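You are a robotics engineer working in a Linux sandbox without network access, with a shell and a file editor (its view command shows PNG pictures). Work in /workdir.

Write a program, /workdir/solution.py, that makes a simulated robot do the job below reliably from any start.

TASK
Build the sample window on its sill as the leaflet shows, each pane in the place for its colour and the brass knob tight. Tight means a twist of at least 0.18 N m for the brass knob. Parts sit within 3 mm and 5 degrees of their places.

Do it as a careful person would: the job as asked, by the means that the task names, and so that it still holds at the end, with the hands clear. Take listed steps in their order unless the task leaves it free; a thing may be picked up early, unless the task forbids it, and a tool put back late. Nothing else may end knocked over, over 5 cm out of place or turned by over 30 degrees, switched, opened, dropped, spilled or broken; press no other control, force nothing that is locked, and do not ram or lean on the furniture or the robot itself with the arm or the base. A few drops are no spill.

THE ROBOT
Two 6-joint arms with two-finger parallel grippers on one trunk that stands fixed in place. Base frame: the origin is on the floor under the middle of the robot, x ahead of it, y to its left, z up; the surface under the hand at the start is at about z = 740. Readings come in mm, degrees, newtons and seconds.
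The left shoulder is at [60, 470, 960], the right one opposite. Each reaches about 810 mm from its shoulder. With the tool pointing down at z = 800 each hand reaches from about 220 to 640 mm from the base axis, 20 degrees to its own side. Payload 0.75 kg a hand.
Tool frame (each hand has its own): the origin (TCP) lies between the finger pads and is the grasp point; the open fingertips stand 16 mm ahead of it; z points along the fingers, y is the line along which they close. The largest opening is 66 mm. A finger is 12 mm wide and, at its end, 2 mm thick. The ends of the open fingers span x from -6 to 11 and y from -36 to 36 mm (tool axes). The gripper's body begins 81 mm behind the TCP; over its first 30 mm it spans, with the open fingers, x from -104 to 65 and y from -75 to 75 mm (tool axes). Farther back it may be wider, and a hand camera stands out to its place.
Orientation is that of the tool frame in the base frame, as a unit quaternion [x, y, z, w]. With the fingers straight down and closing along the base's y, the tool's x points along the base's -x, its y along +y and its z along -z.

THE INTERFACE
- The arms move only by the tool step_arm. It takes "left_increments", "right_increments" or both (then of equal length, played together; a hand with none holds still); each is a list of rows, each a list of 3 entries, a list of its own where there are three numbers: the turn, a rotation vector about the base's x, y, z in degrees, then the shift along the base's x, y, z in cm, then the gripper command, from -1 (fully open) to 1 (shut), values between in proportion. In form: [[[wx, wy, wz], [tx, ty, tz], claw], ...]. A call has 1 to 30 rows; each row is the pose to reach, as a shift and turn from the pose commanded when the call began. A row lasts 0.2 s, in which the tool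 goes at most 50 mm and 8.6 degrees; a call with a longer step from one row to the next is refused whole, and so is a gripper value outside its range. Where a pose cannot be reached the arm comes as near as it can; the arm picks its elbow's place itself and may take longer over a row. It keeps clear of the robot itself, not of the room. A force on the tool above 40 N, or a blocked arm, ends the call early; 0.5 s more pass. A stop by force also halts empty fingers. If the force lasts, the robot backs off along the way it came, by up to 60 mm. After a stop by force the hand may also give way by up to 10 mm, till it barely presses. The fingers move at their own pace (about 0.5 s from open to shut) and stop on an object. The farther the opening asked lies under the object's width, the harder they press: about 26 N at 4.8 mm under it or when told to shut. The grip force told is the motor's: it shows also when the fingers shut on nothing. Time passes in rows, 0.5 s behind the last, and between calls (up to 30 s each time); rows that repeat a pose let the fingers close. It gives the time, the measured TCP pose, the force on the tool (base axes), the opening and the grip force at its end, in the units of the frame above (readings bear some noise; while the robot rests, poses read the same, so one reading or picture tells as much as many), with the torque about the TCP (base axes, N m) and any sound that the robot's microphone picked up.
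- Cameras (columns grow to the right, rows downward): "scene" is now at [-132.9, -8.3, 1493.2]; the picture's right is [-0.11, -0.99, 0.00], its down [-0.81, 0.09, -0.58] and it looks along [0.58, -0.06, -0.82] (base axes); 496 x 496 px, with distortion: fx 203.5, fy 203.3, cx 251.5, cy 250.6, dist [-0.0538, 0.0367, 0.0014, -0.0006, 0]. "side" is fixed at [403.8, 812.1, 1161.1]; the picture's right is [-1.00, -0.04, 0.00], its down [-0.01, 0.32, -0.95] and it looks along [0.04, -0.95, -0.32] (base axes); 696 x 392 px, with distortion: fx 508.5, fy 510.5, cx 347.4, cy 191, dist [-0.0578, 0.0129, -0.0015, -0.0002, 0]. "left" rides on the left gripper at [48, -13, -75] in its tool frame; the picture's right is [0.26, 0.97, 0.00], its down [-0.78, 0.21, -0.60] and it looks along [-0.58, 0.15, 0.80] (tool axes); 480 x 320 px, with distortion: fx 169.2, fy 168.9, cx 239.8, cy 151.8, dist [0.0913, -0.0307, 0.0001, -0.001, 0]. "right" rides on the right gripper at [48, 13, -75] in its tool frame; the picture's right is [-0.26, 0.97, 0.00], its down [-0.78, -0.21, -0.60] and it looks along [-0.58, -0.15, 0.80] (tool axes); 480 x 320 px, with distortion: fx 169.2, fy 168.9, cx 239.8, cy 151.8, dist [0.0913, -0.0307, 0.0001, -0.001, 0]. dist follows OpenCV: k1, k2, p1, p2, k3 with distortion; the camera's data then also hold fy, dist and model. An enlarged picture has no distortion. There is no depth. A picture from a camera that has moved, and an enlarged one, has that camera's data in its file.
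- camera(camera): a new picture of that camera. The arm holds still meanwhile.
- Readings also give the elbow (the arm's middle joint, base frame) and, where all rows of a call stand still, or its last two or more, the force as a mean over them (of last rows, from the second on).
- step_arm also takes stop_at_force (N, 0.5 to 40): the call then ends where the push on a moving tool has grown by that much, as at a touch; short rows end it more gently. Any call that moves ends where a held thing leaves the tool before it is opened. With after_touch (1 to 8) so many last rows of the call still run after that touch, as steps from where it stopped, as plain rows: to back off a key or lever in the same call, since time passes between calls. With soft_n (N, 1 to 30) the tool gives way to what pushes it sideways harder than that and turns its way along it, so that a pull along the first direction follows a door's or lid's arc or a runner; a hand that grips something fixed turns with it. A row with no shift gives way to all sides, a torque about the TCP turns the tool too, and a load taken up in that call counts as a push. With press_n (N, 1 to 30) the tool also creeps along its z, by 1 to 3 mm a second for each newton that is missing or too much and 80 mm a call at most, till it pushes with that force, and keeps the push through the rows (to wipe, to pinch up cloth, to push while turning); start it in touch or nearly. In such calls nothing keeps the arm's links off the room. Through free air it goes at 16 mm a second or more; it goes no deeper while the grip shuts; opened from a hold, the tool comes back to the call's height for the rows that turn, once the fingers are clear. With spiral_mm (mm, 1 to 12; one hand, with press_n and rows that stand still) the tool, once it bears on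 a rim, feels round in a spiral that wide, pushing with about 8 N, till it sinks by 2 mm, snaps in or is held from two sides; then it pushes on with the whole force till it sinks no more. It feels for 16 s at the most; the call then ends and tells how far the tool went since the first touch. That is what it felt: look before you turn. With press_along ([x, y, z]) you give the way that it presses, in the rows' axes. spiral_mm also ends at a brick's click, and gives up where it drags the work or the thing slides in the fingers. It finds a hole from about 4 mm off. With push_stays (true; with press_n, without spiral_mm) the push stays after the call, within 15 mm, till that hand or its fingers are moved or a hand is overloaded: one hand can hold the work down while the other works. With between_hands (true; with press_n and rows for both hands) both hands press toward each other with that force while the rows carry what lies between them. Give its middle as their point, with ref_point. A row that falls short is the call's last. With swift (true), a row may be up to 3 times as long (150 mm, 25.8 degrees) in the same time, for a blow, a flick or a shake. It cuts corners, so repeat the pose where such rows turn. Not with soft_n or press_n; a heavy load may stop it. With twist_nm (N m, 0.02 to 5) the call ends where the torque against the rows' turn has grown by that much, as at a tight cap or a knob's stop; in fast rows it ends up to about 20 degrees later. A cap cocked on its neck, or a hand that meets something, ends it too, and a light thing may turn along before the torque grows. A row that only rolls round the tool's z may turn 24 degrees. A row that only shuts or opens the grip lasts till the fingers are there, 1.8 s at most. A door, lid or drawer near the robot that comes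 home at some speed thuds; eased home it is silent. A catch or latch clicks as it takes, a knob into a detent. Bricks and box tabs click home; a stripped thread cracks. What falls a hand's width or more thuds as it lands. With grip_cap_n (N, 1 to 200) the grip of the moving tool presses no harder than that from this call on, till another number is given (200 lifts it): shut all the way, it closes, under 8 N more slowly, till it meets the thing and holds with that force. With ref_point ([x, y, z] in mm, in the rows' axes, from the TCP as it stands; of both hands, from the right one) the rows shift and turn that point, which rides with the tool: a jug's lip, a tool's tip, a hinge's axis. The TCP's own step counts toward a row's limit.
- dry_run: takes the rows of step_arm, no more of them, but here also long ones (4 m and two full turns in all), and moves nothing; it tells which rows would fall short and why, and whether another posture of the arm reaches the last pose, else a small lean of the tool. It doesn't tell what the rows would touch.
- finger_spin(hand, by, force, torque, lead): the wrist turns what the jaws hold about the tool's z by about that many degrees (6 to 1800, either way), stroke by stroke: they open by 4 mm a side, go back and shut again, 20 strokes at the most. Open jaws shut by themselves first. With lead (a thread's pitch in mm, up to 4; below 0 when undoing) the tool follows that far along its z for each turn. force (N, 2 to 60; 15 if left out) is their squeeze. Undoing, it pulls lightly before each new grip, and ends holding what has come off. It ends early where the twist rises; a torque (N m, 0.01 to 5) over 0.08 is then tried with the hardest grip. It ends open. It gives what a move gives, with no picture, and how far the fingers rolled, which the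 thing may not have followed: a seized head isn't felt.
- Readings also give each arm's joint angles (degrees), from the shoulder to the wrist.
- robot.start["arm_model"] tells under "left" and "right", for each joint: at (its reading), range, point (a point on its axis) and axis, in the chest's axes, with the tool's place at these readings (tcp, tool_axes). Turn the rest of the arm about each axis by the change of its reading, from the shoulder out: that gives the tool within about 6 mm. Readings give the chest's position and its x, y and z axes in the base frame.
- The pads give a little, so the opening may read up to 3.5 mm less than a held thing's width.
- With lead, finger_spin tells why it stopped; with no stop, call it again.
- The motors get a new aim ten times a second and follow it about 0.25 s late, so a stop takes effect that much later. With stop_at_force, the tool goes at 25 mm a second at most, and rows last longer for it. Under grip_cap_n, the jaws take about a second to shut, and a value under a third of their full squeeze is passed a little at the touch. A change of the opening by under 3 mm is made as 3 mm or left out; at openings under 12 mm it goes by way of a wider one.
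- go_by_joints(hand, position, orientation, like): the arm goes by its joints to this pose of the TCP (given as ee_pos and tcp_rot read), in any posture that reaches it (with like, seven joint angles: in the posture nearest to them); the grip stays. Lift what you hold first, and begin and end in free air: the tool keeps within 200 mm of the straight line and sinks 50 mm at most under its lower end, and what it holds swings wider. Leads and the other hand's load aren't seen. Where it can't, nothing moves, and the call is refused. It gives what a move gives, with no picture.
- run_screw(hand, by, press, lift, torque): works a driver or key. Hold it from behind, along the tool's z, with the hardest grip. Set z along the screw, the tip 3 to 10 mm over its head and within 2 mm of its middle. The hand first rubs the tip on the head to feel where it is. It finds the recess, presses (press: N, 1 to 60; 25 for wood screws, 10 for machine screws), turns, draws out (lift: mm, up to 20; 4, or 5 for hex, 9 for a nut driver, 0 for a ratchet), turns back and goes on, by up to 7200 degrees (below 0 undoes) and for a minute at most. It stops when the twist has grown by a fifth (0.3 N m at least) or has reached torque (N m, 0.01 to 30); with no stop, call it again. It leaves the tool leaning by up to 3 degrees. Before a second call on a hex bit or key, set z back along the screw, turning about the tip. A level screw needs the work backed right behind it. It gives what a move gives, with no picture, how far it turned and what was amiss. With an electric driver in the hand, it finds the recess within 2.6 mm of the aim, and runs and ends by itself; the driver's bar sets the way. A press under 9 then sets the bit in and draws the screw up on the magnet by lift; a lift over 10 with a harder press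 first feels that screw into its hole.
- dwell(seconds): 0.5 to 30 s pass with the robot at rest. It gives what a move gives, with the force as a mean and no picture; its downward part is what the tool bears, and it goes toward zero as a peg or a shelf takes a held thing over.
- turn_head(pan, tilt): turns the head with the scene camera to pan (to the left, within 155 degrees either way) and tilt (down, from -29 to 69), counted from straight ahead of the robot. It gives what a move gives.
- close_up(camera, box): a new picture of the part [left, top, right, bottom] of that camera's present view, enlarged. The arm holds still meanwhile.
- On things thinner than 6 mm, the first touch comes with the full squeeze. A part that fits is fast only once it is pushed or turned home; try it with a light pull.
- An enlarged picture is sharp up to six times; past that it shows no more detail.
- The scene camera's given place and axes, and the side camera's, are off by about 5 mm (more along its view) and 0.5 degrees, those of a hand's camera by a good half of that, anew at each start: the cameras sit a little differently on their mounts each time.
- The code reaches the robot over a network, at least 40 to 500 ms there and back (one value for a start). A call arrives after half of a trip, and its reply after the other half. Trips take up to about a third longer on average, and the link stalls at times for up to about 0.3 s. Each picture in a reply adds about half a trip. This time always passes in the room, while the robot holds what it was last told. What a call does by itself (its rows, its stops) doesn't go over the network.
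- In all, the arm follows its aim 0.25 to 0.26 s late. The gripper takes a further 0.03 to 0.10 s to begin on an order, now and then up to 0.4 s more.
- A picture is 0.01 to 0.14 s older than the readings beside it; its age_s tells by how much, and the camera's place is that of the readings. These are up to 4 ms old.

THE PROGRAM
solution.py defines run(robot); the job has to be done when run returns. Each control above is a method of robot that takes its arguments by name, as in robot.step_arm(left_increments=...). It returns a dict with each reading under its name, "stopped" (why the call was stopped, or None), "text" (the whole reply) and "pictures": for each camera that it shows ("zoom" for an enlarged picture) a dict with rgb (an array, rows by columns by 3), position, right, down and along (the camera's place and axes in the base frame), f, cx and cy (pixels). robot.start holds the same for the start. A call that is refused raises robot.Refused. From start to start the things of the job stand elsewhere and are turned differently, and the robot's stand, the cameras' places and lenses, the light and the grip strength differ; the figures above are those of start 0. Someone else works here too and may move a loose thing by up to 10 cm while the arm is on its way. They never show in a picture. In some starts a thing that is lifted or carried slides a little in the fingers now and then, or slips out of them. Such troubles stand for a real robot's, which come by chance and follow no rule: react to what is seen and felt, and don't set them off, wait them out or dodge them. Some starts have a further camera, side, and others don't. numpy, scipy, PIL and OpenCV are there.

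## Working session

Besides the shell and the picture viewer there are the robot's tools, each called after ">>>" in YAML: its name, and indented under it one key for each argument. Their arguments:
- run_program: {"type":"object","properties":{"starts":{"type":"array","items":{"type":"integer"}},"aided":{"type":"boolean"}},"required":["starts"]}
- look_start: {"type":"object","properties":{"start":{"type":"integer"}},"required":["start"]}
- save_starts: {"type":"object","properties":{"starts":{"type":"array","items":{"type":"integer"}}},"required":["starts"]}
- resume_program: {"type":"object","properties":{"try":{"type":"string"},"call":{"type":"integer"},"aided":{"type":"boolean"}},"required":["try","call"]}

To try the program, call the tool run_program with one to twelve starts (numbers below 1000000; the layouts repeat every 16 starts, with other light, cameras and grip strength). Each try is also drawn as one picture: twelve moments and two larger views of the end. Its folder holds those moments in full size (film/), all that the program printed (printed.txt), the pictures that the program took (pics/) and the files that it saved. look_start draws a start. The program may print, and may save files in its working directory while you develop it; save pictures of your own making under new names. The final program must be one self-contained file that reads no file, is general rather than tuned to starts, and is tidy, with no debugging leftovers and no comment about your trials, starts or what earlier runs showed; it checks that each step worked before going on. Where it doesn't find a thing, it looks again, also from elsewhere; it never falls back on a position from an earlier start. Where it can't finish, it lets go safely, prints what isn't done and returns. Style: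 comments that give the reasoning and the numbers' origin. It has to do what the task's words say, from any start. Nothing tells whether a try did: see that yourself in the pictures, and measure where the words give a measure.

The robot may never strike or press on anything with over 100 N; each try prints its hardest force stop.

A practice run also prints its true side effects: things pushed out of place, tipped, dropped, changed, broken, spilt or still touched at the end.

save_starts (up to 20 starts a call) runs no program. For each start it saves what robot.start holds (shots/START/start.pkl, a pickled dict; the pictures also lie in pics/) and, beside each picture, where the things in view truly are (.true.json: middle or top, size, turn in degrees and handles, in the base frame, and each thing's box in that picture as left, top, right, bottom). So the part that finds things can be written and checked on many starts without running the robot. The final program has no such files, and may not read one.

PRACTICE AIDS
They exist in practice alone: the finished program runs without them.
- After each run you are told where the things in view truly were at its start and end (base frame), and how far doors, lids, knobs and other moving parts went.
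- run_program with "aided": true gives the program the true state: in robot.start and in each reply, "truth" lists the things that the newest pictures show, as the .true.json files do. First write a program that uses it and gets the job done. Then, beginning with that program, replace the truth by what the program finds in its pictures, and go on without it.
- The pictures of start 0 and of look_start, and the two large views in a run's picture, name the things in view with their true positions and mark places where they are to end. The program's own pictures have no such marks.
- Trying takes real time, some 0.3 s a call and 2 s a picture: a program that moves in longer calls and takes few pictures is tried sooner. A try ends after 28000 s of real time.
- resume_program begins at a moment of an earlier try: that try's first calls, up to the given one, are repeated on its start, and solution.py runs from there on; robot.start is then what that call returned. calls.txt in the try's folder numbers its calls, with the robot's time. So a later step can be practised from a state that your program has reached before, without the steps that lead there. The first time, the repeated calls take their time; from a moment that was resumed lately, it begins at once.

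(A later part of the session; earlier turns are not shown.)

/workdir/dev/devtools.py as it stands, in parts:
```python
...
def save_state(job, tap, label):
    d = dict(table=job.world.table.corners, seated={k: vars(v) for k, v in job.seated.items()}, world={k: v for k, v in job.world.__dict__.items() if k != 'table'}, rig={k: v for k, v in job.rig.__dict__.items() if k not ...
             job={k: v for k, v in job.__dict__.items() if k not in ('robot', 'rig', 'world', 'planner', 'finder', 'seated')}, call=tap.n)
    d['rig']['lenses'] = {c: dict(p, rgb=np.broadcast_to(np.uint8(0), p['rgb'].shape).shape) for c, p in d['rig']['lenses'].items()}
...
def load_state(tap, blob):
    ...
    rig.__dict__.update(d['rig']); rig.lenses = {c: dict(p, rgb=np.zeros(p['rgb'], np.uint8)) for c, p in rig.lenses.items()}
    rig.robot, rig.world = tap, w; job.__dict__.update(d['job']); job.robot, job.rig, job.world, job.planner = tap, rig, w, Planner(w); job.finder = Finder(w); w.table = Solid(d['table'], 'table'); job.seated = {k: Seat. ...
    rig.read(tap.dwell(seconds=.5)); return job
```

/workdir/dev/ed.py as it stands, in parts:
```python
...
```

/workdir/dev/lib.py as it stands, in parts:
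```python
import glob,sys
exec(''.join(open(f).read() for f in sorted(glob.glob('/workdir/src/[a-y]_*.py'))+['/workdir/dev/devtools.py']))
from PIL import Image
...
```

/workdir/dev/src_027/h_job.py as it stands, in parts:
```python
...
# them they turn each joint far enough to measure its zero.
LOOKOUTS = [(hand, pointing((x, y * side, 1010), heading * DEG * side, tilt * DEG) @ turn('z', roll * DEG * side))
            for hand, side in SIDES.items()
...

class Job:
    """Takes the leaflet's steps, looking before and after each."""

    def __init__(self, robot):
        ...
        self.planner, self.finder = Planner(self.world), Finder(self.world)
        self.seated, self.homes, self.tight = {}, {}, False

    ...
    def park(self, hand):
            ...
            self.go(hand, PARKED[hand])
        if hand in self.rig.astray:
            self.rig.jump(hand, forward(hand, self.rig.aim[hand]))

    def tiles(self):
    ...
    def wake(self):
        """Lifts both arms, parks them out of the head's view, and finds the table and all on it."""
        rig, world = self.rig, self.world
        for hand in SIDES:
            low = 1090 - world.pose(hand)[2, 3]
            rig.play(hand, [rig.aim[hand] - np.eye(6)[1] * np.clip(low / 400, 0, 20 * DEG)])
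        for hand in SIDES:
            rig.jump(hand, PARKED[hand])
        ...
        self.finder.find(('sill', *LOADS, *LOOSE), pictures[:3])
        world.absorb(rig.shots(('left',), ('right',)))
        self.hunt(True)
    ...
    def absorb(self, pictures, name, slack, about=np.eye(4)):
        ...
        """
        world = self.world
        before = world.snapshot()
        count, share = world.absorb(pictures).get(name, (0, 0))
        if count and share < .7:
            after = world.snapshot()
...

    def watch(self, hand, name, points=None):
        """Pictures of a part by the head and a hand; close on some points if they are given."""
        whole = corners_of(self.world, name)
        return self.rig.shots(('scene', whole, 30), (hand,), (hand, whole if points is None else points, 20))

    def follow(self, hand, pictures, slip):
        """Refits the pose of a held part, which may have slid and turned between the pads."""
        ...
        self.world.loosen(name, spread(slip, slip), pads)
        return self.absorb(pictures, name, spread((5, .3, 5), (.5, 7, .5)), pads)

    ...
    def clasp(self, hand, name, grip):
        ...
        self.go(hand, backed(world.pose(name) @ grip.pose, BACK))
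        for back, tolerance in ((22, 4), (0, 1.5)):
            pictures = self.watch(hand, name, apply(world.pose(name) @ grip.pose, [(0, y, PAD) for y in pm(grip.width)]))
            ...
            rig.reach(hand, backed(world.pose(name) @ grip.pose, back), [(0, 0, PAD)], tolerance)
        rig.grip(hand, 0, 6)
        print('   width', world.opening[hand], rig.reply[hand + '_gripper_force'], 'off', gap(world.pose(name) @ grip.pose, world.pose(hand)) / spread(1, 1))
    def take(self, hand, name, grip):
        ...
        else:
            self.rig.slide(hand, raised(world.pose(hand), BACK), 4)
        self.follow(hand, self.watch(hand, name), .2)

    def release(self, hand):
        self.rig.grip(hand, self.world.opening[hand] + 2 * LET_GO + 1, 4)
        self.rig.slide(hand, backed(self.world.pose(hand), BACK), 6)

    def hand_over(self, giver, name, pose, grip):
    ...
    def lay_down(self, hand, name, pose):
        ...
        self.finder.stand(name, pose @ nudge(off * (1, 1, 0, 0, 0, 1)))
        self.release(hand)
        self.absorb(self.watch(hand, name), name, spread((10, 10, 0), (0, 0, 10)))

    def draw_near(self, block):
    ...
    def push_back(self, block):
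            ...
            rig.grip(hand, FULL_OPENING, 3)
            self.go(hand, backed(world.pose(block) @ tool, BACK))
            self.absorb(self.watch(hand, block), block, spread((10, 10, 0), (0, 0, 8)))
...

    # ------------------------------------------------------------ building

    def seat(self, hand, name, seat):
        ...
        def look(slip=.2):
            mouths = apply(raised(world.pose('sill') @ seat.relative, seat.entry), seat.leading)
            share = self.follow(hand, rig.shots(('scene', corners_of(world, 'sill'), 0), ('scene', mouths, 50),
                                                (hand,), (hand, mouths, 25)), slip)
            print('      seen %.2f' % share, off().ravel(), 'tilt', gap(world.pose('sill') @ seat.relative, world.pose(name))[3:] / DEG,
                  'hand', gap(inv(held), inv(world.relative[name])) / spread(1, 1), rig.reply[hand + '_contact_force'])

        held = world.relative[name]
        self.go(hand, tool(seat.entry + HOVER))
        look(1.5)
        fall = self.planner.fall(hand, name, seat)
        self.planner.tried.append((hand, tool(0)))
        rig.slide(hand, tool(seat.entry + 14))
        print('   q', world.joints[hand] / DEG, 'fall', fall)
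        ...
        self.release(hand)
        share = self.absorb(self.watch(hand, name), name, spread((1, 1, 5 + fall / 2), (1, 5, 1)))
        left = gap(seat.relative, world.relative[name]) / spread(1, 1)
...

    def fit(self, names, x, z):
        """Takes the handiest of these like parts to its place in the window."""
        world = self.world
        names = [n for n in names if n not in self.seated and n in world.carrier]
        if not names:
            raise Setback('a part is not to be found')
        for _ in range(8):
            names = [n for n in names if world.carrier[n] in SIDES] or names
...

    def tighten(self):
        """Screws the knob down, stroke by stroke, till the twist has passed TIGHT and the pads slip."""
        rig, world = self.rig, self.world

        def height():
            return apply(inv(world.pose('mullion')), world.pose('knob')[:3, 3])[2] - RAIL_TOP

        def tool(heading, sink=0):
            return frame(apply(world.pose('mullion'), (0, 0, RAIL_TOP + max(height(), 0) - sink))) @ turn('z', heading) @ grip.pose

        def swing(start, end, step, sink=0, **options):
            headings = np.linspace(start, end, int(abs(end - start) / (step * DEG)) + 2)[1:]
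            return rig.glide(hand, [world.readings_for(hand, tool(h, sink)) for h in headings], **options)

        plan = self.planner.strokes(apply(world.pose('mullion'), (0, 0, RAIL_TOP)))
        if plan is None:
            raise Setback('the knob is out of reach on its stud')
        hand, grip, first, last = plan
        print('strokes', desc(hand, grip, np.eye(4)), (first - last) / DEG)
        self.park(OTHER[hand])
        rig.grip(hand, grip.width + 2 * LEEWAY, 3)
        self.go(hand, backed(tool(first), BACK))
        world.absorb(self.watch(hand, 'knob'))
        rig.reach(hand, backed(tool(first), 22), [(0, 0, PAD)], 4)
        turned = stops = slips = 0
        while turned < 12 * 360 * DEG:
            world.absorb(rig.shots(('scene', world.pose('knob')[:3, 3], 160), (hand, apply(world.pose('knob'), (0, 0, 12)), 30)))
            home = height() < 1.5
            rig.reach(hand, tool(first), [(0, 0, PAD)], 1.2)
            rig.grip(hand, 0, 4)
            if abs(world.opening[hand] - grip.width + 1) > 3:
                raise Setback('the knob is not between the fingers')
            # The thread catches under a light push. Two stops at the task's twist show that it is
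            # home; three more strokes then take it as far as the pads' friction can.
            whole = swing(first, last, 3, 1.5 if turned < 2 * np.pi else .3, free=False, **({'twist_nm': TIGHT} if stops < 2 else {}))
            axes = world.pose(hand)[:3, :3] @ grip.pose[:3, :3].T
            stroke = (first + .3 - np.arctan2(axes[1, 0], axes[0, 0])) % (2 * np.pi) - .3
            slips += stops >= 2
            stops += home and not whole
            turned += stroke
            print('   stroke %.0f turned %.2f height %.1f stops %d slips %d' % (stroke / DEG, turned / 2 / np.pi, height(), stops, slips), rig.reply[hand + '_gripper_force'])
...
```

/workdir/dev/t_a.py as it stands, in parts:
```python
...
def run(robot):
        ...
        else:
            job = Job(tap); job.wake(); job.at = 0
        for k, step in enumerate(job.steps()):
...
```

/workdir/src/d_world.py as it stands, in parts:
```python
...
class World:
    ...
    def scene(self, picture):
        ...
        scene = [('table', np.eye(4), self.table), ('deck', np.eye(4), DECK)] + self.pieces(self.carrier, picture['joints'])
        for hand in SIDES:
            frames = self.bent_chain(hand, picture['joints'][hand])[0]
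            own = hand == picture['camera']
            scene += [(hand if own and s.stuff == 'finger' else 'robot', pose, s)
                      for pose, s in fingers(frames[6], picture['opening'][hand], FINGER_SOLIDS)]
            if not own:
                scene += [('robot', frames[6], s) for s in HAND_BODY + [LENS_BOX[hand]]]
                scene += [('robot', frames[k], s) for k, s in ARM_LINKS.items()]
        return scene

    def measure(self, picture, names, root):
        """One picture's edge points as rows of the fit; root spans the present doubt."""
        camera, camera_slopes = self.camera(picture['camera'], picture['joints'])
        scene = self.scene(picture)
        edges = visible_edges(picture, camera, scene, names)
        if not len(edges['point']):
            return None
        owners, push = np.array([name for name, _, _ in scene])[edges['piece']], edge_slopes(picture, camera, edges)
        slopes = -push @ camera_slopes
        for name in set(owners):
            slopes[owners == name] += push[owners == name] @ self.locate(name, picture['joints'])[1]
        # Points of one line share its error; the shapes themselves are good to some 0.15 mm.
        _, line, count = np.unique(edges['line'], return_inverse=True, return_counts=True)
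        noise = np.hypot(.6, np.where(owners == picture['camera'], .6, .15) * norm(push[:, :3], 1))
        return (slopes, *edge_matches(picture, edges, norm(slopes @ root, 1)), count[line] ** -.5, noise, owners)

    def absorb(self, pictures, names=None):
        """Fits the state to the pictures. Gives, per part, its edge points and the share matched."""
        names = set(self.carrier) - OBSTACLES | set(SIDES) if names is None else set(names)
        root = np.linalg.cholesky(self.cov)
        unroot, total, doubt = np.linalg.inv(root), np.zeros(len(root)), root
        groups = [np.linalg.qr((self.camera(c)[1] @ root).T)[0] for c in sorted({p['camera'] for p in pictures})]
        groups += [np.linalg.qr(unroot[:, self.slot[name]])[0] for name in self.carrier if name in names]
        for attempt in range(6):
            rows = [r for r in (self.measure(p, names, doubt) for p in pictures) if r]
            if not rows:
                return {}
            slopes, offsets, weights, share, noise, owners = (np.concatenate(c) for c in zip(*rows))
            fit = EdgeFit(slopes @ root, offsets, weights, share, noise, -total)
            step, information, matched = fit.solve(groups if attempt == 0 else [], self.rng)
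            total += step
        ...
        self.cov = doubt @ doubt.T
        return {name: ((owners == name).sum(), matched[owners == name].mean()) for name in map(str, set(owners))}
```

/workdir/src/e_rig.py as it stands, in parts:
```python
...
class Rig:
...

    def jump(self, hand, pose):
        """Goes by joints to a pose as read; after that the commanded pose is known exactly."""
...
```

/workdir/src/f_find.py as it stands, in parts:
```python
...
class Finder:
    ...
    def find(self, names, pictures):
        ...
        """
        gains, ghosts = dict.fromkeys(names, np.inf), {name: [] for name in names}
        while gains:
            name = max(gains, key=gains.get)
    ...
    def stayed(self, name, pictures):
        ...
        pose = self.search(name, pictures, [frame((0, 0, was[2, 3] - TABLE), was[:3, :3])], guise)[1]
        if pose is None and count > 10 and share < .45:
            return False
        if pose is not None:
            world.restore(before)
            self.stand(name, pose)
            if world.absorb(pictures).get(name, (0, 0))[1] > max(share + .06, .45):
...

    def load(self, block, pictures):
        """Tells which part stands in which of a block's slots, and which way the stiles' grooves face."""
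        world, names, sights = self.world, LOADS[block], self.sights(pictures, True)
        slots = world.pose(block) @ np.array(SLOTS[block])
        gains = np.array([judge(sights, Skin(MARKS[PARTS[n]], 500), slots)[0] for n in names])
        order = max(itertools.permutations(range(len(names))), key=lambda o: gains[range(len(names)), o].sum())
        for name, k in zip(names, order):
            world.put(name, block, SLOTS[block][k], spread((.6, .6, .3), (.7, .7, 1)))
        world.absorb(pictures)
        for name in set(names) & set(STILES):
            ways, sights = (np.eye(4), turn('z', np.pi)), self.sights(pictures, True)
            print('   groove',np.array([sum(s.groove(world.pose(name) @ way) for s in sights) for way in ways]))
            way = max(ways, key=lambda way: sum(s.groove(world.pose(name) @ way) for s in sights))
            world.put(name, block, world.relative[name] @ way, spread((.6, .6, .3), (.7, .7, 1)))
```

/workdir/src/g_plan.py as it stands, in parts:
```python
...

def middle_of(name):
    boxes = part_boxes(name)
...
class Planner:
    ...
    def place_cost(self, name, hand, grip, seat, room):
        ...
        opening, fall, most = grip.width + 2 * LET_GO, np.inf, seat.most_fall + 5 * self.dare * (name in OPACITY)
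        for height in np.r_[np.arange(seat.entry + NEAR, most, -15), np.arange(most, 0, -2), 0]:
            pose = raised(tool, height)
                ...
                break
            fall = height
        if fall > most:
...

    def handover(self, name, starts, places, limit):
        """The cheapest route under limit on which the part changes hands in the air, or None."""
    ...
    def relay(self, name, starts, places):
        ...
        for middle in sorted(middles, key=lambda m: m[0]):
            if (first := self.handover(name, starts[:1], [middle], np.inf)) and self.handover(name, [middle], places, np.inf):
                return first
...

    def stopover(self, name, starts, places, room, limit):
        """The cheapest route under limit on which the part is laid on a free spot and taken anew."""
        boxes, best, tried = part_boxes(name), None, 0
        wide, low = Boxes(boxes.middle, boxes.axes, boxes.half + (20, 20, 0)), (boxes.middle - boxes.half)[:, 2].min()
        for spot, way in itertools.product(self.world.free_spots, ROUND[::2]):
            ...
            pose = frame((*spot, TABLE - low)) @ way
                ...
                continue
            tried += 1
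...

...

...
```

```bash
cd /workdir; python3 - <<'P'
exec(open('dev/ed.py').read())
edit('g_plan.py',
("        return self.stopover(name, starts, places, later, np.inf) or not lying and self.stopover(name, starts, None, room, np.inf)\n",
 "        return self.stopover(name, starts, places, later) or not lying and self.stopover(name, starts, places, room)\n"),
("def stopover(self, name, starts, places, room, limit):","def stopover(self, name, starts, places, room, limit=np.inf):"),
("def handover(self, name, starts, places, limit):","def handover(self, name, starts, places, limit=np.inf):"),
("[middle], np.inf)) and self.handover(name, [middle], places, np.inf):","[middle])) and self.handover(name, [middle], places):"),
("            if wide.at(raised(pose, 3)).clearance(room, 2) < 2:\n",
 "            over = np.abs(apply(pose, corners_of(name)) - table.middle)[:, :2] - table.half[:2]\n"
 "            if over.max() > 10 or wide.at(raised(pose, 3)).clearance(room, 2) < 2:\n"),
("        boxes, best, tried = part_boxes(name), None, 0\n","        boxes, table, best, tried = part_boxes(name), self.world.table, None, 0\n"),
("def middle_of(name):","def corners_of(name):\n    return np.vstack([s.corners for s in SHAPES[PARTS[name]]])\n\n\ndef middle_of(name):"),
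)
edit('d_world.py',
("Gives, per part, its edge points and the share matched.","Gives, per part and its load, the edge points and the share matched."),
("        return {name: ((owners == name).sum(), matched[owners == name].mean()) for name in map(str, set(owners))}",
 "        members = {name: np.isin(owners, [name, *self.load_of(name)]) for name in names}\n"
 "        return {name: (its.sum(), matched[its].mean()) for name, its in members.items() if its.any()}"))
edit('e_rig.py',
("    def jump(self, hand, pose):",'''    def twist(self, hand, point):
        """The torque (N m) on the tool about the upright through a point, from the last reply."""
        lever = (self.world.pose(hand)[:3, 3] - point) / 1000
        return self.reply[hand + '_moment'][2] + np.cross(lever, self.reply[hand + '_contact_force'])[2]

    def jump(self, hand, pose):'''))
edit('h_job.py',
(("LOOKOUTS = [","class Job:"),
'''LOOKOUTS = {hand: [pointing((x, y * side, 1010), heading * DEG * side, tilt * DEG) @ turn('z', roll * DEG * side)
                   for x, y, heading, tilt, roll in ((450, 330, -50, 10, 0), (270, 250, -90, 0, 0), (330, 330, 15, 0, 0),
                                                     (500, 150, -60, 15, 90), (500, 50, 15, 60, -150))]
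            for hand, side in SIDES.items()}
SLID = spread((8, 8, .2), (.2, .2, 6))  # how far a thing on the table may be off after a touch
SEEN = .3  # of a part's edges 0.4 to 0.9 match where it is, and under 0.3 where it is not


'''),
("        if hand in self.rig.astray:\n            self.rig.jump(hand, forward(hand, self.rig.aim[hand]))\n",
'''
    def withdraw(self, hand):
        """Draws an empty hand back, or a held part up out of its guides, as far as the reach allows."""
        world, pose, name = self.world, self.world.pose(hand), self.world.held(hand)
        ways = [backed(pose, distance) for distance in range(BACK, 0, -5)]
        if name:
            boxes, room = part_boxes(name).at(world.pose(name)), self.planner.room()
            free = next((h for h in range(0, 200, 5) if boxes.at(frame((0, 0, h))).clearance(room) > 2), 0)
            ways = [raised(pose, height) for height in range(max(BACK, free + 10), 0, -5)]
        way = next((way for way in ways if joint_room(world.readings_for(hand, way)) > 0), None)
        if way is not None:
            self.rig.slide(hand, way, 4 if name else 6)
'''),
(("        world.absorb(rig.shots(('left',), ('right',)))","    def watch("),
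'''        for hand in SIDES:
            looks = [rig.shots((hand,)), *self.lookouts(hand)]
            self.finder.lock_on(hand, looks)
            for pictures in looks:
                self.finder.find(self.missing(), pictures)
        if self.missing():
            raise Setback(f'the {self.missing()[0]} is not to be found')

    def missing(self):
        return [name for name in PARTS if name not in self.world.carrier and name not in OBSTACLES]

    def lookouts(self, hand):
        """Takes a hand from lookout to lookout, and gives the pictures of each."""
        self.park(OTHER[hand])
        for pose in LOOKOUTS[hand]:
            if self.planner.path(hand, pose):
                self.go(hand, pose)
                yield self.rig.shots((hand,), (hand, (450, 0, TABLE), 150))

    def survey(self):
        """Checks the places of all that stands on the table, and looks for missing parts, also with the hands."""
        for hand in SIDES:
            self.park(hand)
        pictures = self.tiles()
        for name in set(self.world.load_of(None)) - OBSTACLES:
            self.finder.stayed(name, pictures)
        self.finder.find(self.missing(), pictures)
        for hand in SIDES:
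            looks = self.lookouts(hand)
            while self.missing() and not self.world.held(hand) and (pictures := next(looks, None)):
                self.world.absorb(pictures)
                self.finder.find(self.missing(), pictures)

    def absorb(self, pictures, *suspects):
        """Fits the estimate to pictures, and gives the least share of edges matched among the suspects.

        Each is (name, slack[, axes of the slack]); if it matches poorly, it is tried as shifted by that.
        """
        world = self.world
        before = world.snapshot()
        seen = world.absorb(pictures)
        for name, *slack in suspects:
            count, share = seen.get(name, (0, 0))
            if count and share < .7:
                after = world.snapshot()
                world.restore(before)
                world.loosen(name, *slack)
                loose, again = world.snapshot(), world.absorb(pictures)
                points, better = again.get(name, (0, 0))
                if better > share + .12 and points > count / 2:
                    print('   SHIFTED', name, '%.2f %.2f' % (share, better), gap(after['relative'][name], world.relative[name]) / spread(1, 1))
                    before, seen = loose, again
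                else:
                    world.restore(after)
        return min(seen.get(name, (0, 0))[1] for name, *_ in suspects)

'''),
("        whole = corners_of(self.world, name)\n","        whole = apply(self.world.pose(name), corners_of(name))\n"),
("    def follow(self, hand, pictures, slip):","    def follow(self, hand, pictures, slip, *others):"),
("self.absorb(pictures, name, spread((5, .3, 5), (.5, 7, .5)), pads)","self.absorb(pictures, (name, spread((5, .3, 5), (.5, 7, .5)), pads), *others)"),
(("        for back, tolerance in ((22, 4), (0, 1.5)):","        rig.grip(hand, 0, 6)"),
'''        # (distance, tolerance) after each look; it lines up before it comes nearer.
        for stages in ((BACK, 3), (22, 3)), ((0, 1.5),):
            pictures = self.watch(hand, name, apply(world.pose(name) @ grip.pose, [(0, y, PAD) for y in pm(grip.width)]))
            carrier = world.carrier[name]
            if carrier in SIDES:
                there = self.follow(carrier, pictures, .2) > SEEN
            elif carrier:
                there = self.absorb(pictures, (carrier, SLID), (name, spread((4, 1, .3), 1))) > SEEN
            else:
                there = self.finder.stayed(name, pictures)
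            if not there:
                raise Setback(f'the {name} is not where it was')
            for back, tolerance in stages:
                rig.reach(hand, backed(world.pose(name) @ grip.pose, back), [(0, 0, PAD)], tolerance)
'''),
("        rig, world = self.rig, self.world\n        rig.grip(hand, grip.width + 2 * LEEWAY, 3)\n        self.planner.tried",
 "        rig, world = self.rig, self.world\n        if world.held(hand):\n            self.put_away(hand)\n        rig.grip(hand, grip.width + 2 * LEEWAY, 3)\n        self.planner.tried"),
("            self.rig.slide(hand, raised(world.pose(hand), BACK), 4)\n","            self.withdraw(hand)\n"),
("        self.rig.slide(hand, backed(self.world.pose(hand), BACK), 6)\n","        self.withdraw(hand)\n"),
("""        self.absorb(self.watch(hand, name), name, spread((10, 10, 0), (0, 0, 10)))
""",'''        self.absorb(self.watch(hand, name), (name, SLID))

    def put_away(self, hand):
        """Lays what a hand holds on a free spot."""
        name = self.world.held(hand)
        pose = self.planner.rest(hand)
        if pose is None:
            raise Setback(f'there is no spot to lay the {name} on')
        self.park(OTHER[hand])
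        self.lay_down(hand, name, pose)
'''),
("            self.release(hand)\n            self.absorb(self.watch(hand, block), block, spread((10, 10, 0), (0, 0, 8)))",
 "            self.release(hand)\n            self.absorb(self.watch(hand, block), (block, SLID))"),
(("            self.go(hand, backed(world.pose(block) @ tool, BACK))","    # ------------------------------------------------------------ building"),
'''            ahead = frame(-NEAR * unit(shift))
            self.go(hand, backed(ahead @ world.pose(block) @ tool, BACK))
            self.absorb(self.watch(hand, block), (block, SLID))
            rig.reach(hand, ahead @ world.pose(block) @ tool, [(0, 0, TIP)], 3)
            rig.slide(hand, world.pose(block) @ tool, 2.5, False)
            self.shove(hand, block, shift)
            rig.slide(hand, backed(frame(-5 * unit(shift)) @ world.pose(hand), BACK), 4)
            self.absorb(self.watch(hand, block), (block, SLID))

'''),
("rig.shots(('scene', corners_of(world, 'sill'), 0), ('scene', mouths, 50),\n                                                (hand,), (hand, mouths, 25)), slip)",
 "rig.shots(('scene', apply(world.pose('sill'), corners_of('sill'))), ('scene', mouths, 50),\n                                                (hand,), (hand, mouths, 25)), slip, ('sill', SLID / 2))"),
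("rig.reply[hand + '_contact_force'])\n\n","rig.reply[hand + '_contact_force'])\n            if share < SEEN:\n                raise Setback(f'the {name} or the sill is not where it should be')\n\n"),
("        self.go(hand, tool(seat.entry + HOVER))\n","        self.go(hand, seat.hover @ inv(world.relative[name]))\n"),
("tool(seat.entry + 14))","tool(seat.entry + NEAR))"),
(("        share = self.absorb(self.watch(hand, name), name, spread((1, 1, 5","    def fit("),
'''        self.absorb(self.watch(hand, name), (name, spread((1, 1, 5 + fall / 2), (1, 5, 1))))
        self.seats[name] = seat
        print('   left', gap(seat.relative, world.relative[name]) / spread(1, 1))
        if not self.home(name):
            raise Setback(f'the {name} has not gone home')

    def home(self, name):
        """Whether a part is in its seat within the task's 3 mm and 5 degrees."""
        if name not in self.seats or self.world.carrier.get(name) != 'sill':
            return False
        off = gap(self.seats[name].relative, self.world.relative[name])
        return norm(off[:3]) < 3 and norm(off[3:]) < 5 * DEG

'''),
("        names = [n for n in names if n not in self.seated and n in world.carrier]\n        if not names:\n            raise Setback('a part is not to be found')\n",
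 """        if any(self.home(n) and self.seats[n].relative[0, 3] == x for n in names):
            return
        names = [n for n in names if not self.home(n) and n in world.carrier]
        if not names:
            raise Setback('the part is not to be found')
"""),
("self.seated, self.homes, self.tight = {}, {}, False","self.seats, self.origins = {}, {}"),
("        world = self.world\n        while not self.planner.starts(name","        world = self.world\n        if name not in world.carrier:\n            raise Setback(f'the {name} is not to be found')\n        while not self.planner.starts(name"),
(("    def tighten(self):",None),
'''    def tighten(self):
        """Screws the knob down in strokes, till the pads slip on it with more than the task's twist.

        They slip at about 0.01 N m per newton of grip. The twist is read after each leg of a stroke,
        against that of strokes with open fingers; a long slip would roll the pads off the knob.
        """
        rig, world = self.rig, self.world

        def stud(height):
            return apply(world.pose('mullion'), (0, 0, RAIL_TOP + height))

        def height():
            return world.pose('knob')[2, 3] - stud(0)[2]

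        def tool(heading, sink=0):
            return frame(stud(max(height(), 0) - sink)) @ turn('z', heading) @ grip.pose

        def arc(start, end, rows, sink=0):
            return [world.readings_for(hand, tool(h, sink)) for h in np.linspace(start, end, rows + 1)[1:]]

        def stroke(sink, idle):
            """Turns leg by leg till the twist is 0.1 N m over idle, and swings back open. Gives the excess of each leg."""
            aims, twists = rig.leads(hand, arc(first, last, 8 * legs, sink))[0], []
            for leg in range(legs):
                if not rig.play(hand, aims[8 * leg:8 * leg + 8]):
                    raise Setback('the hand was stopped at the knob')
                twists.append(rig.twist(hand, stud(0)) - idle[leg])
                if twists[-1] > .1 and rig.claw[hand] == 1:
                    break
            rig.grip(hand, grip.width + 12, 3)
            rig.glide(hand, arc(first - len(twists) * span, first, 4 * len(twists)))
            return twists

        plan = self.planner.strokes(stud(0))
        if plan is None:
            raise Setback('the knob is out of reach on its stud')
        hand, grip, first, last = plan
        legs = round((first - last) / (24 * DEG))
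        span = (first - last) / legs
        print('strokes', desc(hand, grip, np.eye(4)), (first - last) / DEG)
        self.park(OTHER[hand])
        rig.grip(hand, grip.width + 2 * LEEWAY, 3)
        self.go(hand, backed(tool(first), BACK))
        if self.absorb(self.watch(hand, 'knob'), ('sill', SLID / 2), ('knob', spread(2, 1))) < SEEN:
            raise Setback('the knob is not on its stud')
        for back in BACK, 22, 0:
            rig.reach(hand, backed(tool(first), back), [(0, 0, PAD)], 3)
        idle, turns, slips = np.mean([stroke(0, np.zeros(legs)) for _ in range(3)], 0), 0, []
        print('   idle', idle)
        # Each slip takes the knob a little farther, and eight readings are good to 0.02 N m.
        while len(slips) < 8 and turns < 2 * THREAD:
            self.absorb(rig.shots(('scene', stud(0), 160), (hand, stud(height() + 12), 30)), ('sill', SLID / 4))
            rig.reach(hand, tool(first), [(0, 0, PAD)], 1.2)
            rig.grip(hand, 0, 4)
            if abs(world.opening[hand] - grip.width + 1) > 3:
                raise Setback('the knob is not between the fingers')
            force = rig.reply[hand + '_gripper_force']
            twists = stroke(1.5 if turns < 1 else .3, idle)  # the thread catches under a light push
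            slips = slips + twists if twists[0] > .1 else []
            turned = (len(twists) - (twists[-1] > .1)) * span / (2 * np.pi)
            turns += turned
            print('   stroke turns %.2f height %.1f grip %.0f' % (turns, height(), force), np.array(twists))
            world.relative['knob'] = raised(world.relative['knob'], -np.clip(turned, 0, max(height(), 0)))
            world.loosen('knob', spread((.2, .2, .4), .2))
            world.loosen('mullion', spread(.05, .1))
        self.withdraw(hand)
        world.absorb(self.watch(hand, 'knob'))
        print('   knob height', height(), 'twist', np.mean(slips or [0]))
        if len(slips) < 8 or np.mean(slips) < TIGHT or height() > 2:
            raise Setback('the knob is not surely tight')

    # ------------------------------------------------------------ the whole

    def back_off(self):
        """After a setback: frees empty fingers, and draws both hands away from what they were at."""
        for hand in sorted(SIDES, key=lambda hand: bool(self.world.held(hand))):
            if not self.world.held(hand) and self.rig.claw[hand] == 1:
                self.rig.grip(hand, self.world.opening[hand] + 2 * LEEWAY)
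            if norm(gap(self.world.pose(hand), PARKED[hand])[:3]) > 40:
                self.withdraw(hand)

    def attempt(self, step, *arguments):
        """Takes a step; after each setback, looks at all again and takes it anew."""
        for tries in range(6):
            try:
                if tries:
                    self.back_off()
                    self.survey()
                step(*arguments)
                self.planner.dare, self.planner.tried = 0, []
                return
            except (Setback, self.robot.Refused) as setback:
                print('SETBACK', setback)
                reason = setback
        raise Setback(reason)

    def steps(self):
        yield self.wake,
        for name in LOOSE:
            yield self.fetch, name
        for block in LOADS:
            yield self.draw_near, block
        for step in STEPS:
            yield self.fit, *step
        yield self.tighten,
        for block in self.origins:
            yield self.push_back, block
        for hand in SIDES:
            yield self.park, hand
'''))
s=open('src/h_job.py').read().replace('self.homes','self.origins'); open('src/h_job.py','w').write(s)
edit('f_find.py',("        gains, ghosts = dict.fromkeys(names, np.inf), {name: [] for name in names}\n","        gains, ghosts = {name: np.inf for name in names if PARTS[name] in STANDING}, {name: [] for name in names}\n"))
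edit('g_plan.py',("    def starts(self, name, room):",'''    def rest(self, hand):
        """A pose on a free spot in which the hand can lay down what it holds, or None."""
        name, room = self.world.held(hand), self.room()
        grip = self.starts(name, room)[0][2]
        sides = [np.eye(4)] if PARTS[name] in STANDING else [turn(axis, k * np.pi / 2) for axis in 'xy' for k in (1, -1)]
        return next((pose for side in sides for pose in self.spots(name, room, side)
                     if self.pick_cost(name, hand, grip, pose, room) is not None), None)

    def starts(self, name, room):'''),
(("    def stopover(self","            puts = ("),'''    def spots(self, name, room, side=np.eye(4)):
        """Poses on the table, the handiest first, in which a part has 20 mm of room all round."""
        boxes, corners, table = part_boxes(name).at(side), apply(side, corners_of(name)), self.world.table
        wide = Boxes(boxes.middle, boxes.axes, boxes.half + (20, 20, 0) @ np.abs(boxes.axes))
        for spot, way in itertools.product(self.world.free_spots, ROUND[::2]):
            pose = frame((*spot, TABLE - corners[:, 2].min())) @ way
            over = np.abs(apply(pose, corners) - table.middle)[:, :2] - table.half[:2]
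            if over.max() < 10 and wide.at(raised(pose, 3)).clearance(room, 2) >= 2:
                yield pose @ side

    def stopover(self, name, starts, places, room, limit=np.inf):
        """The cheapest route under limit on which the part is laid on a free spot and taken anew."""
        best = None
        for tried, pose in enumerate(self.spots(name, room)):
            if not starts or not places or starts[0][0] + places[0][0] + 3 >= limit or best and tried > 150:
                break
'''))
edit('/workdir/dev/devtools.py',("job.seated.items()","job.seats.items()"),("'finder', 'seated')","'finder', 'seats')"),("job.seated = {k","job.seats = {k"),("vars(job.seated[k])","vars(job.seats[k])"))
edit('/workdir/dev/t_a.py',("job = Job(tap); job.wake(); job.at = 0","job = Job(tap); job.at = 0"))
P
cat > dev/locktest.py <<'P'
__name__='x'; exec(open('/workdir/dev/tr.py').read())
for d in sys.argv[1:]:
    L=pickle.load(open(d+'/log.pkl','rb')); looks=[l for l in L['looks'] if l['call']<=50 and l['pictures'][0]['camera']!='scene']
    seen=set(); looks=[l for l in looks if l['call'] not in seen and not seen.add(l['call'])]
    w=world_of(looks[0]); F=Finder(w); print(d); t=time.time()
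    for h in SIDES:
        ls=[[p for p in l['pictures'] if p['camera']==h] for l in looks]; ls=[x for x in ls if x]
        F.lock_on(h,ls); e=L['looks'][-1]['before']['errors']
        print('      zero',w.errors[h,'zero']/DEG,'end',e[h,'zero']/DEG,'%.0fs'%(time.time()-t),flush=True)
P
dev/mk.sh dev/t_a.py 99; (python3 dev/locktest.py runs/027_start3? > /tmp/l1.txt 2>&1 &); python3 dev/locktest.py runs/027_start4? > /tmp/l2.txt 2>&1; sleep 20; cat /tmp/l1.txt /tmp/l2.txt
```

```text
2208 solution.py
runs/027_start36
   lock left [0.35 0.68 0.8  0.17 0.1  0.12]
   lock left [0.76 0.82 0.78 0.77 0.85 0.71]
      zero [ 1.94  0.08 -0.35 -3.52 -0.08 -2.14] end [ 1.87  2.18 -2.31 -2.63 -0.84 -0.22] 11s
   lock right [0.76 0.72 0.71 0.71 0.71 0.75]
      zero [-0.23 -0.36  0.13  1.06 -2.02 -3.04] end [-0.84  0.45 -0.51  1.19 -1.84 -2.64] 15s
runs/027_start37
   lock left [0.68 0.72 0.78 0.68 0.77 0.8 ]
      zero [-1.38  0.2  -0.2   2.55  0.18  1.08] end [-1.07  0.25  0.08  2.76  0.01  1.02] 3s
   lock right [0.8  0.72 0.75 0.69 0.79 0.78]
      zero [-0.57 -0.32  0.42  1.12  0.53 -0.23] end [-0.52 -0.2   0.51  1.09  0.42 -0.36] 9s
runs/027_start38
   lock left [0.78 0.81 0.78 0.84 0.8  0.86]
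      zero [ 1.57 -0.42  0.11 -1.87  0.43 -1.16] end [ 0.7  -0.33  0.12 -1.78  0.43 -1.09] 5s
   lock right [0.8  0.71 0.75 0.68 0.7  0.75]
      zero [ 0.17  0.48 -0.46 -0.67  0.8   1.19] end [ 0.11  0.23 -0.32 -0.74  0.72  1.2 ] 8s
runs/027_start39
   lock left [0.69 0.62 0.76 0.68 0.71 0.72]
      zero [-1.02  0.14 -0.18  3.19  0.    2.21] end [-1.19  0.28 -0.14  3.3  -0.11  1.91] 3s
   lock right [0.76 0.64 0.78 0.72 0.77 0.77]
      zero [-0.55  0.03  0.09  1.72  0.13  2.22] end [-0.62 -0.18  0.6   1.66  0.12  1.98] 4s
runs/027_start40
   lock left [0.68 0.7  0.76 0.71 0.83 0.81]
      zero [-0.01  0.15 -0.05 -0.22  1.44 -1.95] end [ 0.02  0.44 -0.19 -0.03  1.53 -1.78] 6s
   lock right [0.84 0.78 0.81 0.77 0.85 0.8 ]
      zero [ 1.52  0.48 -0.47 -3.86  1.05  3.98] end [ 1.46  0.5  -0.36 -3.99  0.66  4.2 ] 9s
runs/027_start41
   lock left [0.75 0.71 0.76 0.75 0.79 0.78]
      zero [ 1.04 -0.09 -0.08 -2.15  0.45  3.68] end [ 1.15 -0.1   0.02 -2.1   0.37  3.7 ] 4s
   lock right [0.88 0.73 0.81 0.65 0.85 0.82]
      zero [ 0.66 -0.22  0.13 -0.95 -1.47 -1.64] end [ 0.73  0.1  -0.11 -0.97 -1.47 -1.8 ] 7s
runs/027_start42
   lock left [0.66 0.74 0.83 0.81 0.74 0.88]
      zero [ 0.48  0.05 -0.12  0.45 -1.41  3.92] end [-0.37  0.07 -0.23  0.54 -1.55  3.75] 7s
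   lock right [0.76 0.71 0.77 0.8  0.74 0.83]
      zero [-1.06  0.11  0.22  2.46 -1.07  3.78] end [-1.1  -0.15  0.5   2.39 -0.9   3.82] 12s
runs/027_start43
   lock left [0.79 0.84 0.76 0.72 0.83 0.73]
      zero [ 2.13 -0.3   0.35 -2.33  1.1  -0.23] end [ 1.42 -0.57  0.69 -2.44  1.06 -0.7 ] 4s
   lock right [0.87 0.8  0.83 0.72 0.77 0.75]
      zero [-0.82 -0.2  -0.21  3.24  0.06  0.86] end [-0.7  -0.56  0.02  3.19  0.03  1.37] 7s
```

```bash
cd /workdir; python3 - <<'P'
exec(open('dev/ed.py').read())
edit('h_job.py',("        for name in set(self.world.load_of(None)) - OBSTACLES:\n            self.finder.stayed(name, pictures)\n",
"        for name in self.world.load_of(None):\n            if name not in OBSTACLES:\n                self.finder.stayed(name, pictures)\n"))
edit('f_find.py',
("        if pose is None and count > 10 and share < .45:\n            return False\n",
 "        if pose is None and count > 10 and share < .45:\n            if name == 'sill' or name in LOADS:  # too large to be lost, so merely hidden\n                world.restore(before)\n            return False\n"),
("        gains, ghosts = {name: np.inf","        for block in set(LOADS) & set(self.world.carrier):\n            self.load(block, pictures)\n        gains, ghosts = {name: np.inf"),
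(("    def load(self, block, pictures):","        world.absorb(pictures)\n        for name in set(names) & set(STILES)"),
'''    def load(self, block, pictures):
        """Tells which unknown part stands in which of a block's slots, and which way the stiles' grooves face."""
        world, names = self.world, [name for name in LOADS[block] if name not in self.world.carrier]
        if not names:
            return
        slots = [s for s in SLOTS[block] if all(norm(gap(s, world.relative[n])[:3]) > 20 for n in world.load_of(block))]
        sights = self.sights(pictures, True)
        gains = np.array([judge(sights, Skin(MARKS[PARTS[n]], 500), world.pose(block) @ np.array(slots))[0] for n in names])
        order = max(itertools.permutations(range(len(slots)), len(names)), key=lambda o: gains[range(len(names)), o].sum())
        for name, k in zip(names, order):
            world.put(name, block, slots[k], spread((.6, .6, .3), (.7, .7, 1)))
'''),
("        world.absorb(pictures)\n        for name in set(names) & set(STILES):","        seen = world.absorb(pictures)\n        for name in set(names) & set(STILES):"),
("""            world.put(name, block, world.relative[name] @ way, spread((.6, .6, .3), (.7, .7, 1)))""",
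"""            world.put(name, block, world.relative[name] @ way, spread((.6, .6, .3), (.7, .7, 1)))
        if len(names) < len(LOADS[block]):  # one that slipped out may have fallen back, or not
            for name in names:
                print('   back in slot?', name, seen.get(name))
                if seen.get(name, (0, 0))[1] < .45:
                    world.forget(name)"""))
P
dev/mk.sh dev/t_a.py 99; (python3 dev/plantest.py 8 4 > /tmp/p1.txt 2>&1 &) ; python3 dev/plantest.py 12 7 > /tmp/p2.txt 2>&1; sleep 15; cat /tmp/p1.txt /tmp/p2.txt | cut -c1-200
```

```text
2221 solution.py
layout 8 (575, -60)
  fetch knob 7.2s R w27 at(0,20) tilt 35 az 30 camdn [ 677. -183.] -> [ 450. -260.]
  pull 5.2s pane block bronze R w5 at(0,28) tilt 0 az -97 cam [-19.85   2.44  -0.  ] 20
  mullion     6.9s c4.5  pick L w26 at(0,132) tilt 30 az -14 camup | pass(up 1.0) | seat R w26 at(0,60) tilt 50 az 0 camup fall 0 q3 63 q5 44
  far stile   4.5s c2.4  pick L w26 at(0,85) tilt 30 az -14 camdn | seat L w26 at(0,85) tilt 30 az 0 camdn fall 0 q3 40 q5 64
  near stile  4.8s c3.3  pick L w26 at(0,35) tilt 60 az -14 camup | pass(up 0.9) | seat R w26 at(0,132) tilt 20 az 0 camup fall 0 q3 60 q5 65
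  bronze      3.6s c7.2  pick R w5 at(0,28) tilt 40 az 83 camup | seat R w5 at(0,28) tilt 40 az 90 camup fall 81 q3 40 q5 78
  frosted     1.8s c13.5  pick R w5 at(0,28) tilt 70 az 83 camdn | seat R w5 at(0,28) tilt 70 az 90 camdn fall 101 q3 35 q5 62
  second bar  6.4s c11.6  pick R w20 at(34,8) tilt 50 az 78 camdn | seat R w20 at(34,8) tilt 50 az 90 camdn fall 72 q3 32 q5 68
  first bar   7.9s c5.5  pick R w20 at(0,8) tilt 30 az 87 camup | seat R w20 at(0,8) tilt 30 az 90 camup fall 44 q3 37 q5 79
  green       3.5s c1.8  pick R w5 at(0,28) tilt 40 az 83 camup | seat R w5 at(0,28) tilt 40 az 90 camup fall 0 q3 40 q5 78
  blue        2.5s c9.2  pick R w5 at(21,28) tilt 20 az 83 camup | pass(up 0.9) | seat L w5 at(-21,28) tilt 60 az -90 camup fall 28 q3 34 q5 66
  rail        4.4s c4.3  pick R w28 at(20,4) tilt 40 az 86 camup | seat R w28 at(20,4) tilt 40 az 90 camup fall 0 q3 30 q5 77
  knob        9.4s c1.3  pick R w27 at(0,20) tilt 35 az 90 camdn | seat R w27 at(0,20) tilt 35 az 45 camdn fall 0 q3 51 q5 53
  push back R w0 at(0,8) tilt 5 az -7 camdn
  strokes R w27 at(0,16) tilt 50 az 0 camdn 100
layout 4 (425, 40)
  mullion     7.8s c0.4  pick L w24 at(0,132) tilt 10 az 98 camup | seat L w24 at(0,132) tilt 10 az -90 camup fall 0 q3 54 q5 78
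  far stile   7.2s c0.0  pick L w24 at(0,132) tilt 0 az 98 cam | seat L w24 at(0,132) tilt 0 az 90 cam fall 0 q3 77 q5 76
  near stile  6.6s c3.0  pick L w24 at(0,60) tilt 60 az -82 camup | pass(up 0.9) | seat R w24 at(0,132) tilt 10 az 90 camup fall 0 q3 68 q5 72
  bronze     10.0s c2.9  pick R w5 at(0,28) tilt 10 az 91 camup | seat R w5 at(0,28) tilt 10 az 90 camup fall 23 q3 33 q5 93
  frosted    20.9s c5.9  pick R w5 at(42,28) tilt 60 az 91 camdn | pass(up 0.7) | seat L w5 at(0,28) tilt 10 az -90 camup fall 23 q3 64 q5 81
  first bar  51.3s c0.3  pick L w20 at(0,8) tilt 10 az 173 camup | seat L w20 at(0,8) tilt 10 az -90 camup fall 2 q3 71 q5 72
  second bar 21.4s c0.7  pick R w20 at(0,8) tilt 10 az 0 camup | seat R w20 at(0,8) tilt 10 az 90 camup fall 2 q3 45 q5 82
  green       8.3s c0.4  pick R w5 at(0,28) tilt 20 az -89 camup | seat R w5 at(0,28) tilt 20 az 90 camup fall 0 q3 52 q5 77
  blue        8.9s c3.6  pick R w5 at(21,28) tilt 40 az 91 camdn | seat R w5 at(21,28) tilt 40 az 90 camdn fall 2 q3 42 q5 62
  rail       11.6s c0.7  pick L w28 at(0,4) tilt 10 az -93 camup | seat L w28 at(0,4) tilt 10 az -90 camup fall 0 q3 48 q5 84
  knob        0.8s c0.0  NO ROUTE (0 picks)
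  strokes L w27 at(0,16) tilt 45 az 0 camdn 165
layout 12 (575, 40)
  pull 7.1s pane block bronze R w5 at(0,28) tilt 0 az -57 cam [-33.55 -21.79  -0.  ] 40
  mullion     3.2s c2.5  pick L w26 at(0,132) tilt 40 az -22 camup | seat L w26 at(0,132) tilt 40 az 0 camup fall 0 q3 39 q5 63
  near stile  5.1s c1.2  pick L w24 at(0,132) tilt 20 az 68 camup | seat L w24 at(0,132) tilt 20 az -90 camup fall 0 q3 39 q5 83
  far stile   3.5s c4.3  pick L w26 at(0,132) tilt 40 az -22 camdn | pass(up 1.0) | seat R w26 at(0,60) tilt 50 az 0 camup fall 0 q3 70 q5 40
  bronze      2.3s c11.1  pick R w5 at(0,28) tilt 60 az -57 camup | seat R w5 at(0,28) tilt 60 az 90 camup fall 103 q3 34 q5 66
  frosted     5.7s c11.1  pick R w5 at(-42,0) tilt 30 az -57 camup | pass(up 0.7) | seat L w5 at(0,28) tilt 40 az -90 camup fall 81 q3 34 q5 79
  first bar  14.2s c7.1  pick L w20 at(0,8) tilt 45 az -37 camdn | seat L w20 at(0,8) tilt 45 az -90 camdn fall 58 q3 49 q5 68
  second bar  2.9s c9.2  pick R w20 at(-17,8) tilt 50 az 24 camdn | seat R w20 at(-17,8) tilt 50 az 90 camdn fall 64 q3 35 q5 67
  green       2.3s c5.8  pick R w5 at(0,28) tilt 60 az -57 camup | seat R w5 at(0,28) tilt 60 az 90 camup fall 22 q3 34 q5 66
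  blue        4.8s c8.1  pick R w5 at(-21,28) tilt 20 az -57 camdn | pass(up 1.0) | seat L w5 at(21,28) tilt 60 az -90 camup fall 28 q3 58 q5 69
  rail        8.7s c9.5  pick R w28 at(40,4) tilt 40 az 88 camup | pass(up 1.0) | seat L w28 at(-40,-4) tilt 40 az -90 camup fall 0 q3 33 q5 76
  knob       11.5s c1.6  pick L w27 at(0,16) tilt 35 az -90 camdn | seat L w27 at(0,16) tilt 35 az -45 camdn fall 0 q3 45 q5 55
  push back R w0 at(0,8) tilt 5 az 33 camdn
  strokes L w27 at(0,16) tilt 50 az 0 camdn 90
layout 7 (475, -110)
  fetch second bar 145.5s R w20 at(0,8) tilt 25 az 80 camup [ 582. -158.] -> [ 360. -300.]
  mullion     9.2s c3.1  pick L w24 at(0,60) tilt 50 az -73 camup | pass(up 1.0) | seat R w24 at(0,132) tilt 30 az 90 camup fall 0 q3 77 q5 59
  far stile   5.7s c1.1  pick L w24 at(0,132) tilt 30 az -73 camup | seat L w24 at(0,132) tilt 30 az -90 camup fall 0 q3 54 q5 64
  near stile  5.1s c2.9  pick L w24 at(0,35) tilt 60 az -73 camup | pass(up 0.9) | seat R w24 at(0,132) tilt 0 az -90 cam fall 0 q3 77 q5 76
  bronze     10.3s c1.6  pick R w5 at(0,28) tilt 10 az 108 camup | seat R w5 at(0,28) tilt 10 az 90 camup fall 23 q3 65 q5 82
  frosted     6.7s c5.0  pick R w5 at(0,28) tilt 20 az -72 camup | seat R w5 at(0,28) tilt 20 az 90 camup fall 63 q3 41 q5 83
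  first bar  29.8s c2.4  pick R w20 at(0,8) tilt 10 az 103 camup | seat R w20 at(0,8) tilt 10 az 90 camup fall 18 q3 34 q5 89
  second bar 26.1s c0.3  pick R w20 at(0,8) tilt 10 az -90 camup | seat R w20 at(0,8) tilt 10 az 90 camup fall 2 q3 72 q5 73
  green       9.3s c0.1  pick R w5 at(0,28) tilt 10 az 108 camup | seat R w5 at(0,28) tilt 10 az 90 camup fall 0 q3 65 q5 82
  blue        6.2s c0.9  pick R w5 at(0,28) tilt 30 az -72 camup | seat R w5 at(0,28) tilt 30 az 90 camup fall 0 q3 56 q5 70
  rail       11.6s c0.6  pick R w28 at(0,4) tilt 10 az 92 camup | seat R w28 at(0,4) tilt 10 az 90 camup fall 0 q3 53 q5 83
  knob        0.6s c0.0  NO ROUTE (0 picks)
  strokes R w27 at(0,16) tilt 5 az 0 camdn 175
```

```bash
cd /workdir; python3 - <<'P'
exec(open('dev/ed.py').read())
edit('g_plan.py',
(("        for height in np.r_[np.arange(seat.entry + NEAR, most","            fall = height"),
"""        heights = np.r_[np.arange(seat.entry + NEAR, most, -15), np.arange(most, 0, -2), 0]
        q = inverse(hand, raised(tool, heights[0]))
        bend = inv(self.world.bent_chain(hand, q)[0][6]) @ forward(hand, q)
        for height in heights:
            pose = raised(tool, height)
            if (joint_room(inverse(hand, pose @ bend)) < (6 - self.dare) * DEG or not self.clear(hand, pose, opening, room, 5)
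                    or self.fingers(grip.width - 1).at(pose).clearance(room) < 2.5 - self.dare / 2):
                break
"""))
P
tail -12 dev/layouts.py | cut -c1-220; python3 - <<'P'
__name__='x'; exec(open('/workdir/dev/plantest.py').read())
for k in (4,7):
    w=nominal(); from_layout(w,k); P=Planner(w); name='knob'; room=P.room(name)
    st=P.starts(name,room); print(k,len(st),w.table.corners.min(0),w.table.corners.max(0))
    seats=[s for ns,x,z in STEPS if name in ns for s in seats_for(w.pose('sill'),name,x,z)]
    t=time.time(); pl=P.places(name, seats, [(hand, g) for hand, g in P.grips(name) if g.like is g]); print(len(pl),time.time()-t, len(list(P.spots(name,room))))
P
```

```text
    P['near stile']=B@at(0,-70,0,180); P['mullion']=B; P['far stile']=B@at(0,70,0,0)
    for c,y in zip(('bronze','green','frosted','blue'),(-75,-25,25,75)): P[c]=N@at(0,y,21,0)
    P['rail']=at(*r[:2],749,r[2]); P['first bar']=at(*b1[:2],748,b1[2]); P['second bar']=at(*b2[:2],748,b2[2]); P['knob']=at(*kn,740,0)
    return P
def from_layout(world,k):
    P=layout_poses(k); sx,sy=LAY[k%16][0]
    for n,T in P.items():
        b='post block' if n in ('near stile','mullion','far stile') else 'pane block' if n in OPACITY else None
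        if b: world.put(n,b,inv(P[b])@T,spread((.6,.6,.3),(.7,.7,1)))
        else: world.put(n,None,T,spread((3,3,.4),(.15,.15,2)))
    world.put('leaflet',None,at(sx+270,sy,740,-90),spread(.01,.01)); world.put('level',None,at(sx+215,sy-570,740,-2),spread(.01,.01))
    world.free_spots=sorted([p for p in itertools.product(range(240,500,30),range(-300,301,40)) if p[0]>sx-200],key=lambda p:np.hypot(p[0]-300,p[1]))
4 90 [ 330. -480.  720.] [680. 480. 740.]
879 9.418298959732056 4
7 3 [ 330. -480.  720.] [680. 480. 740.]
751 8.130808353424072 156
```

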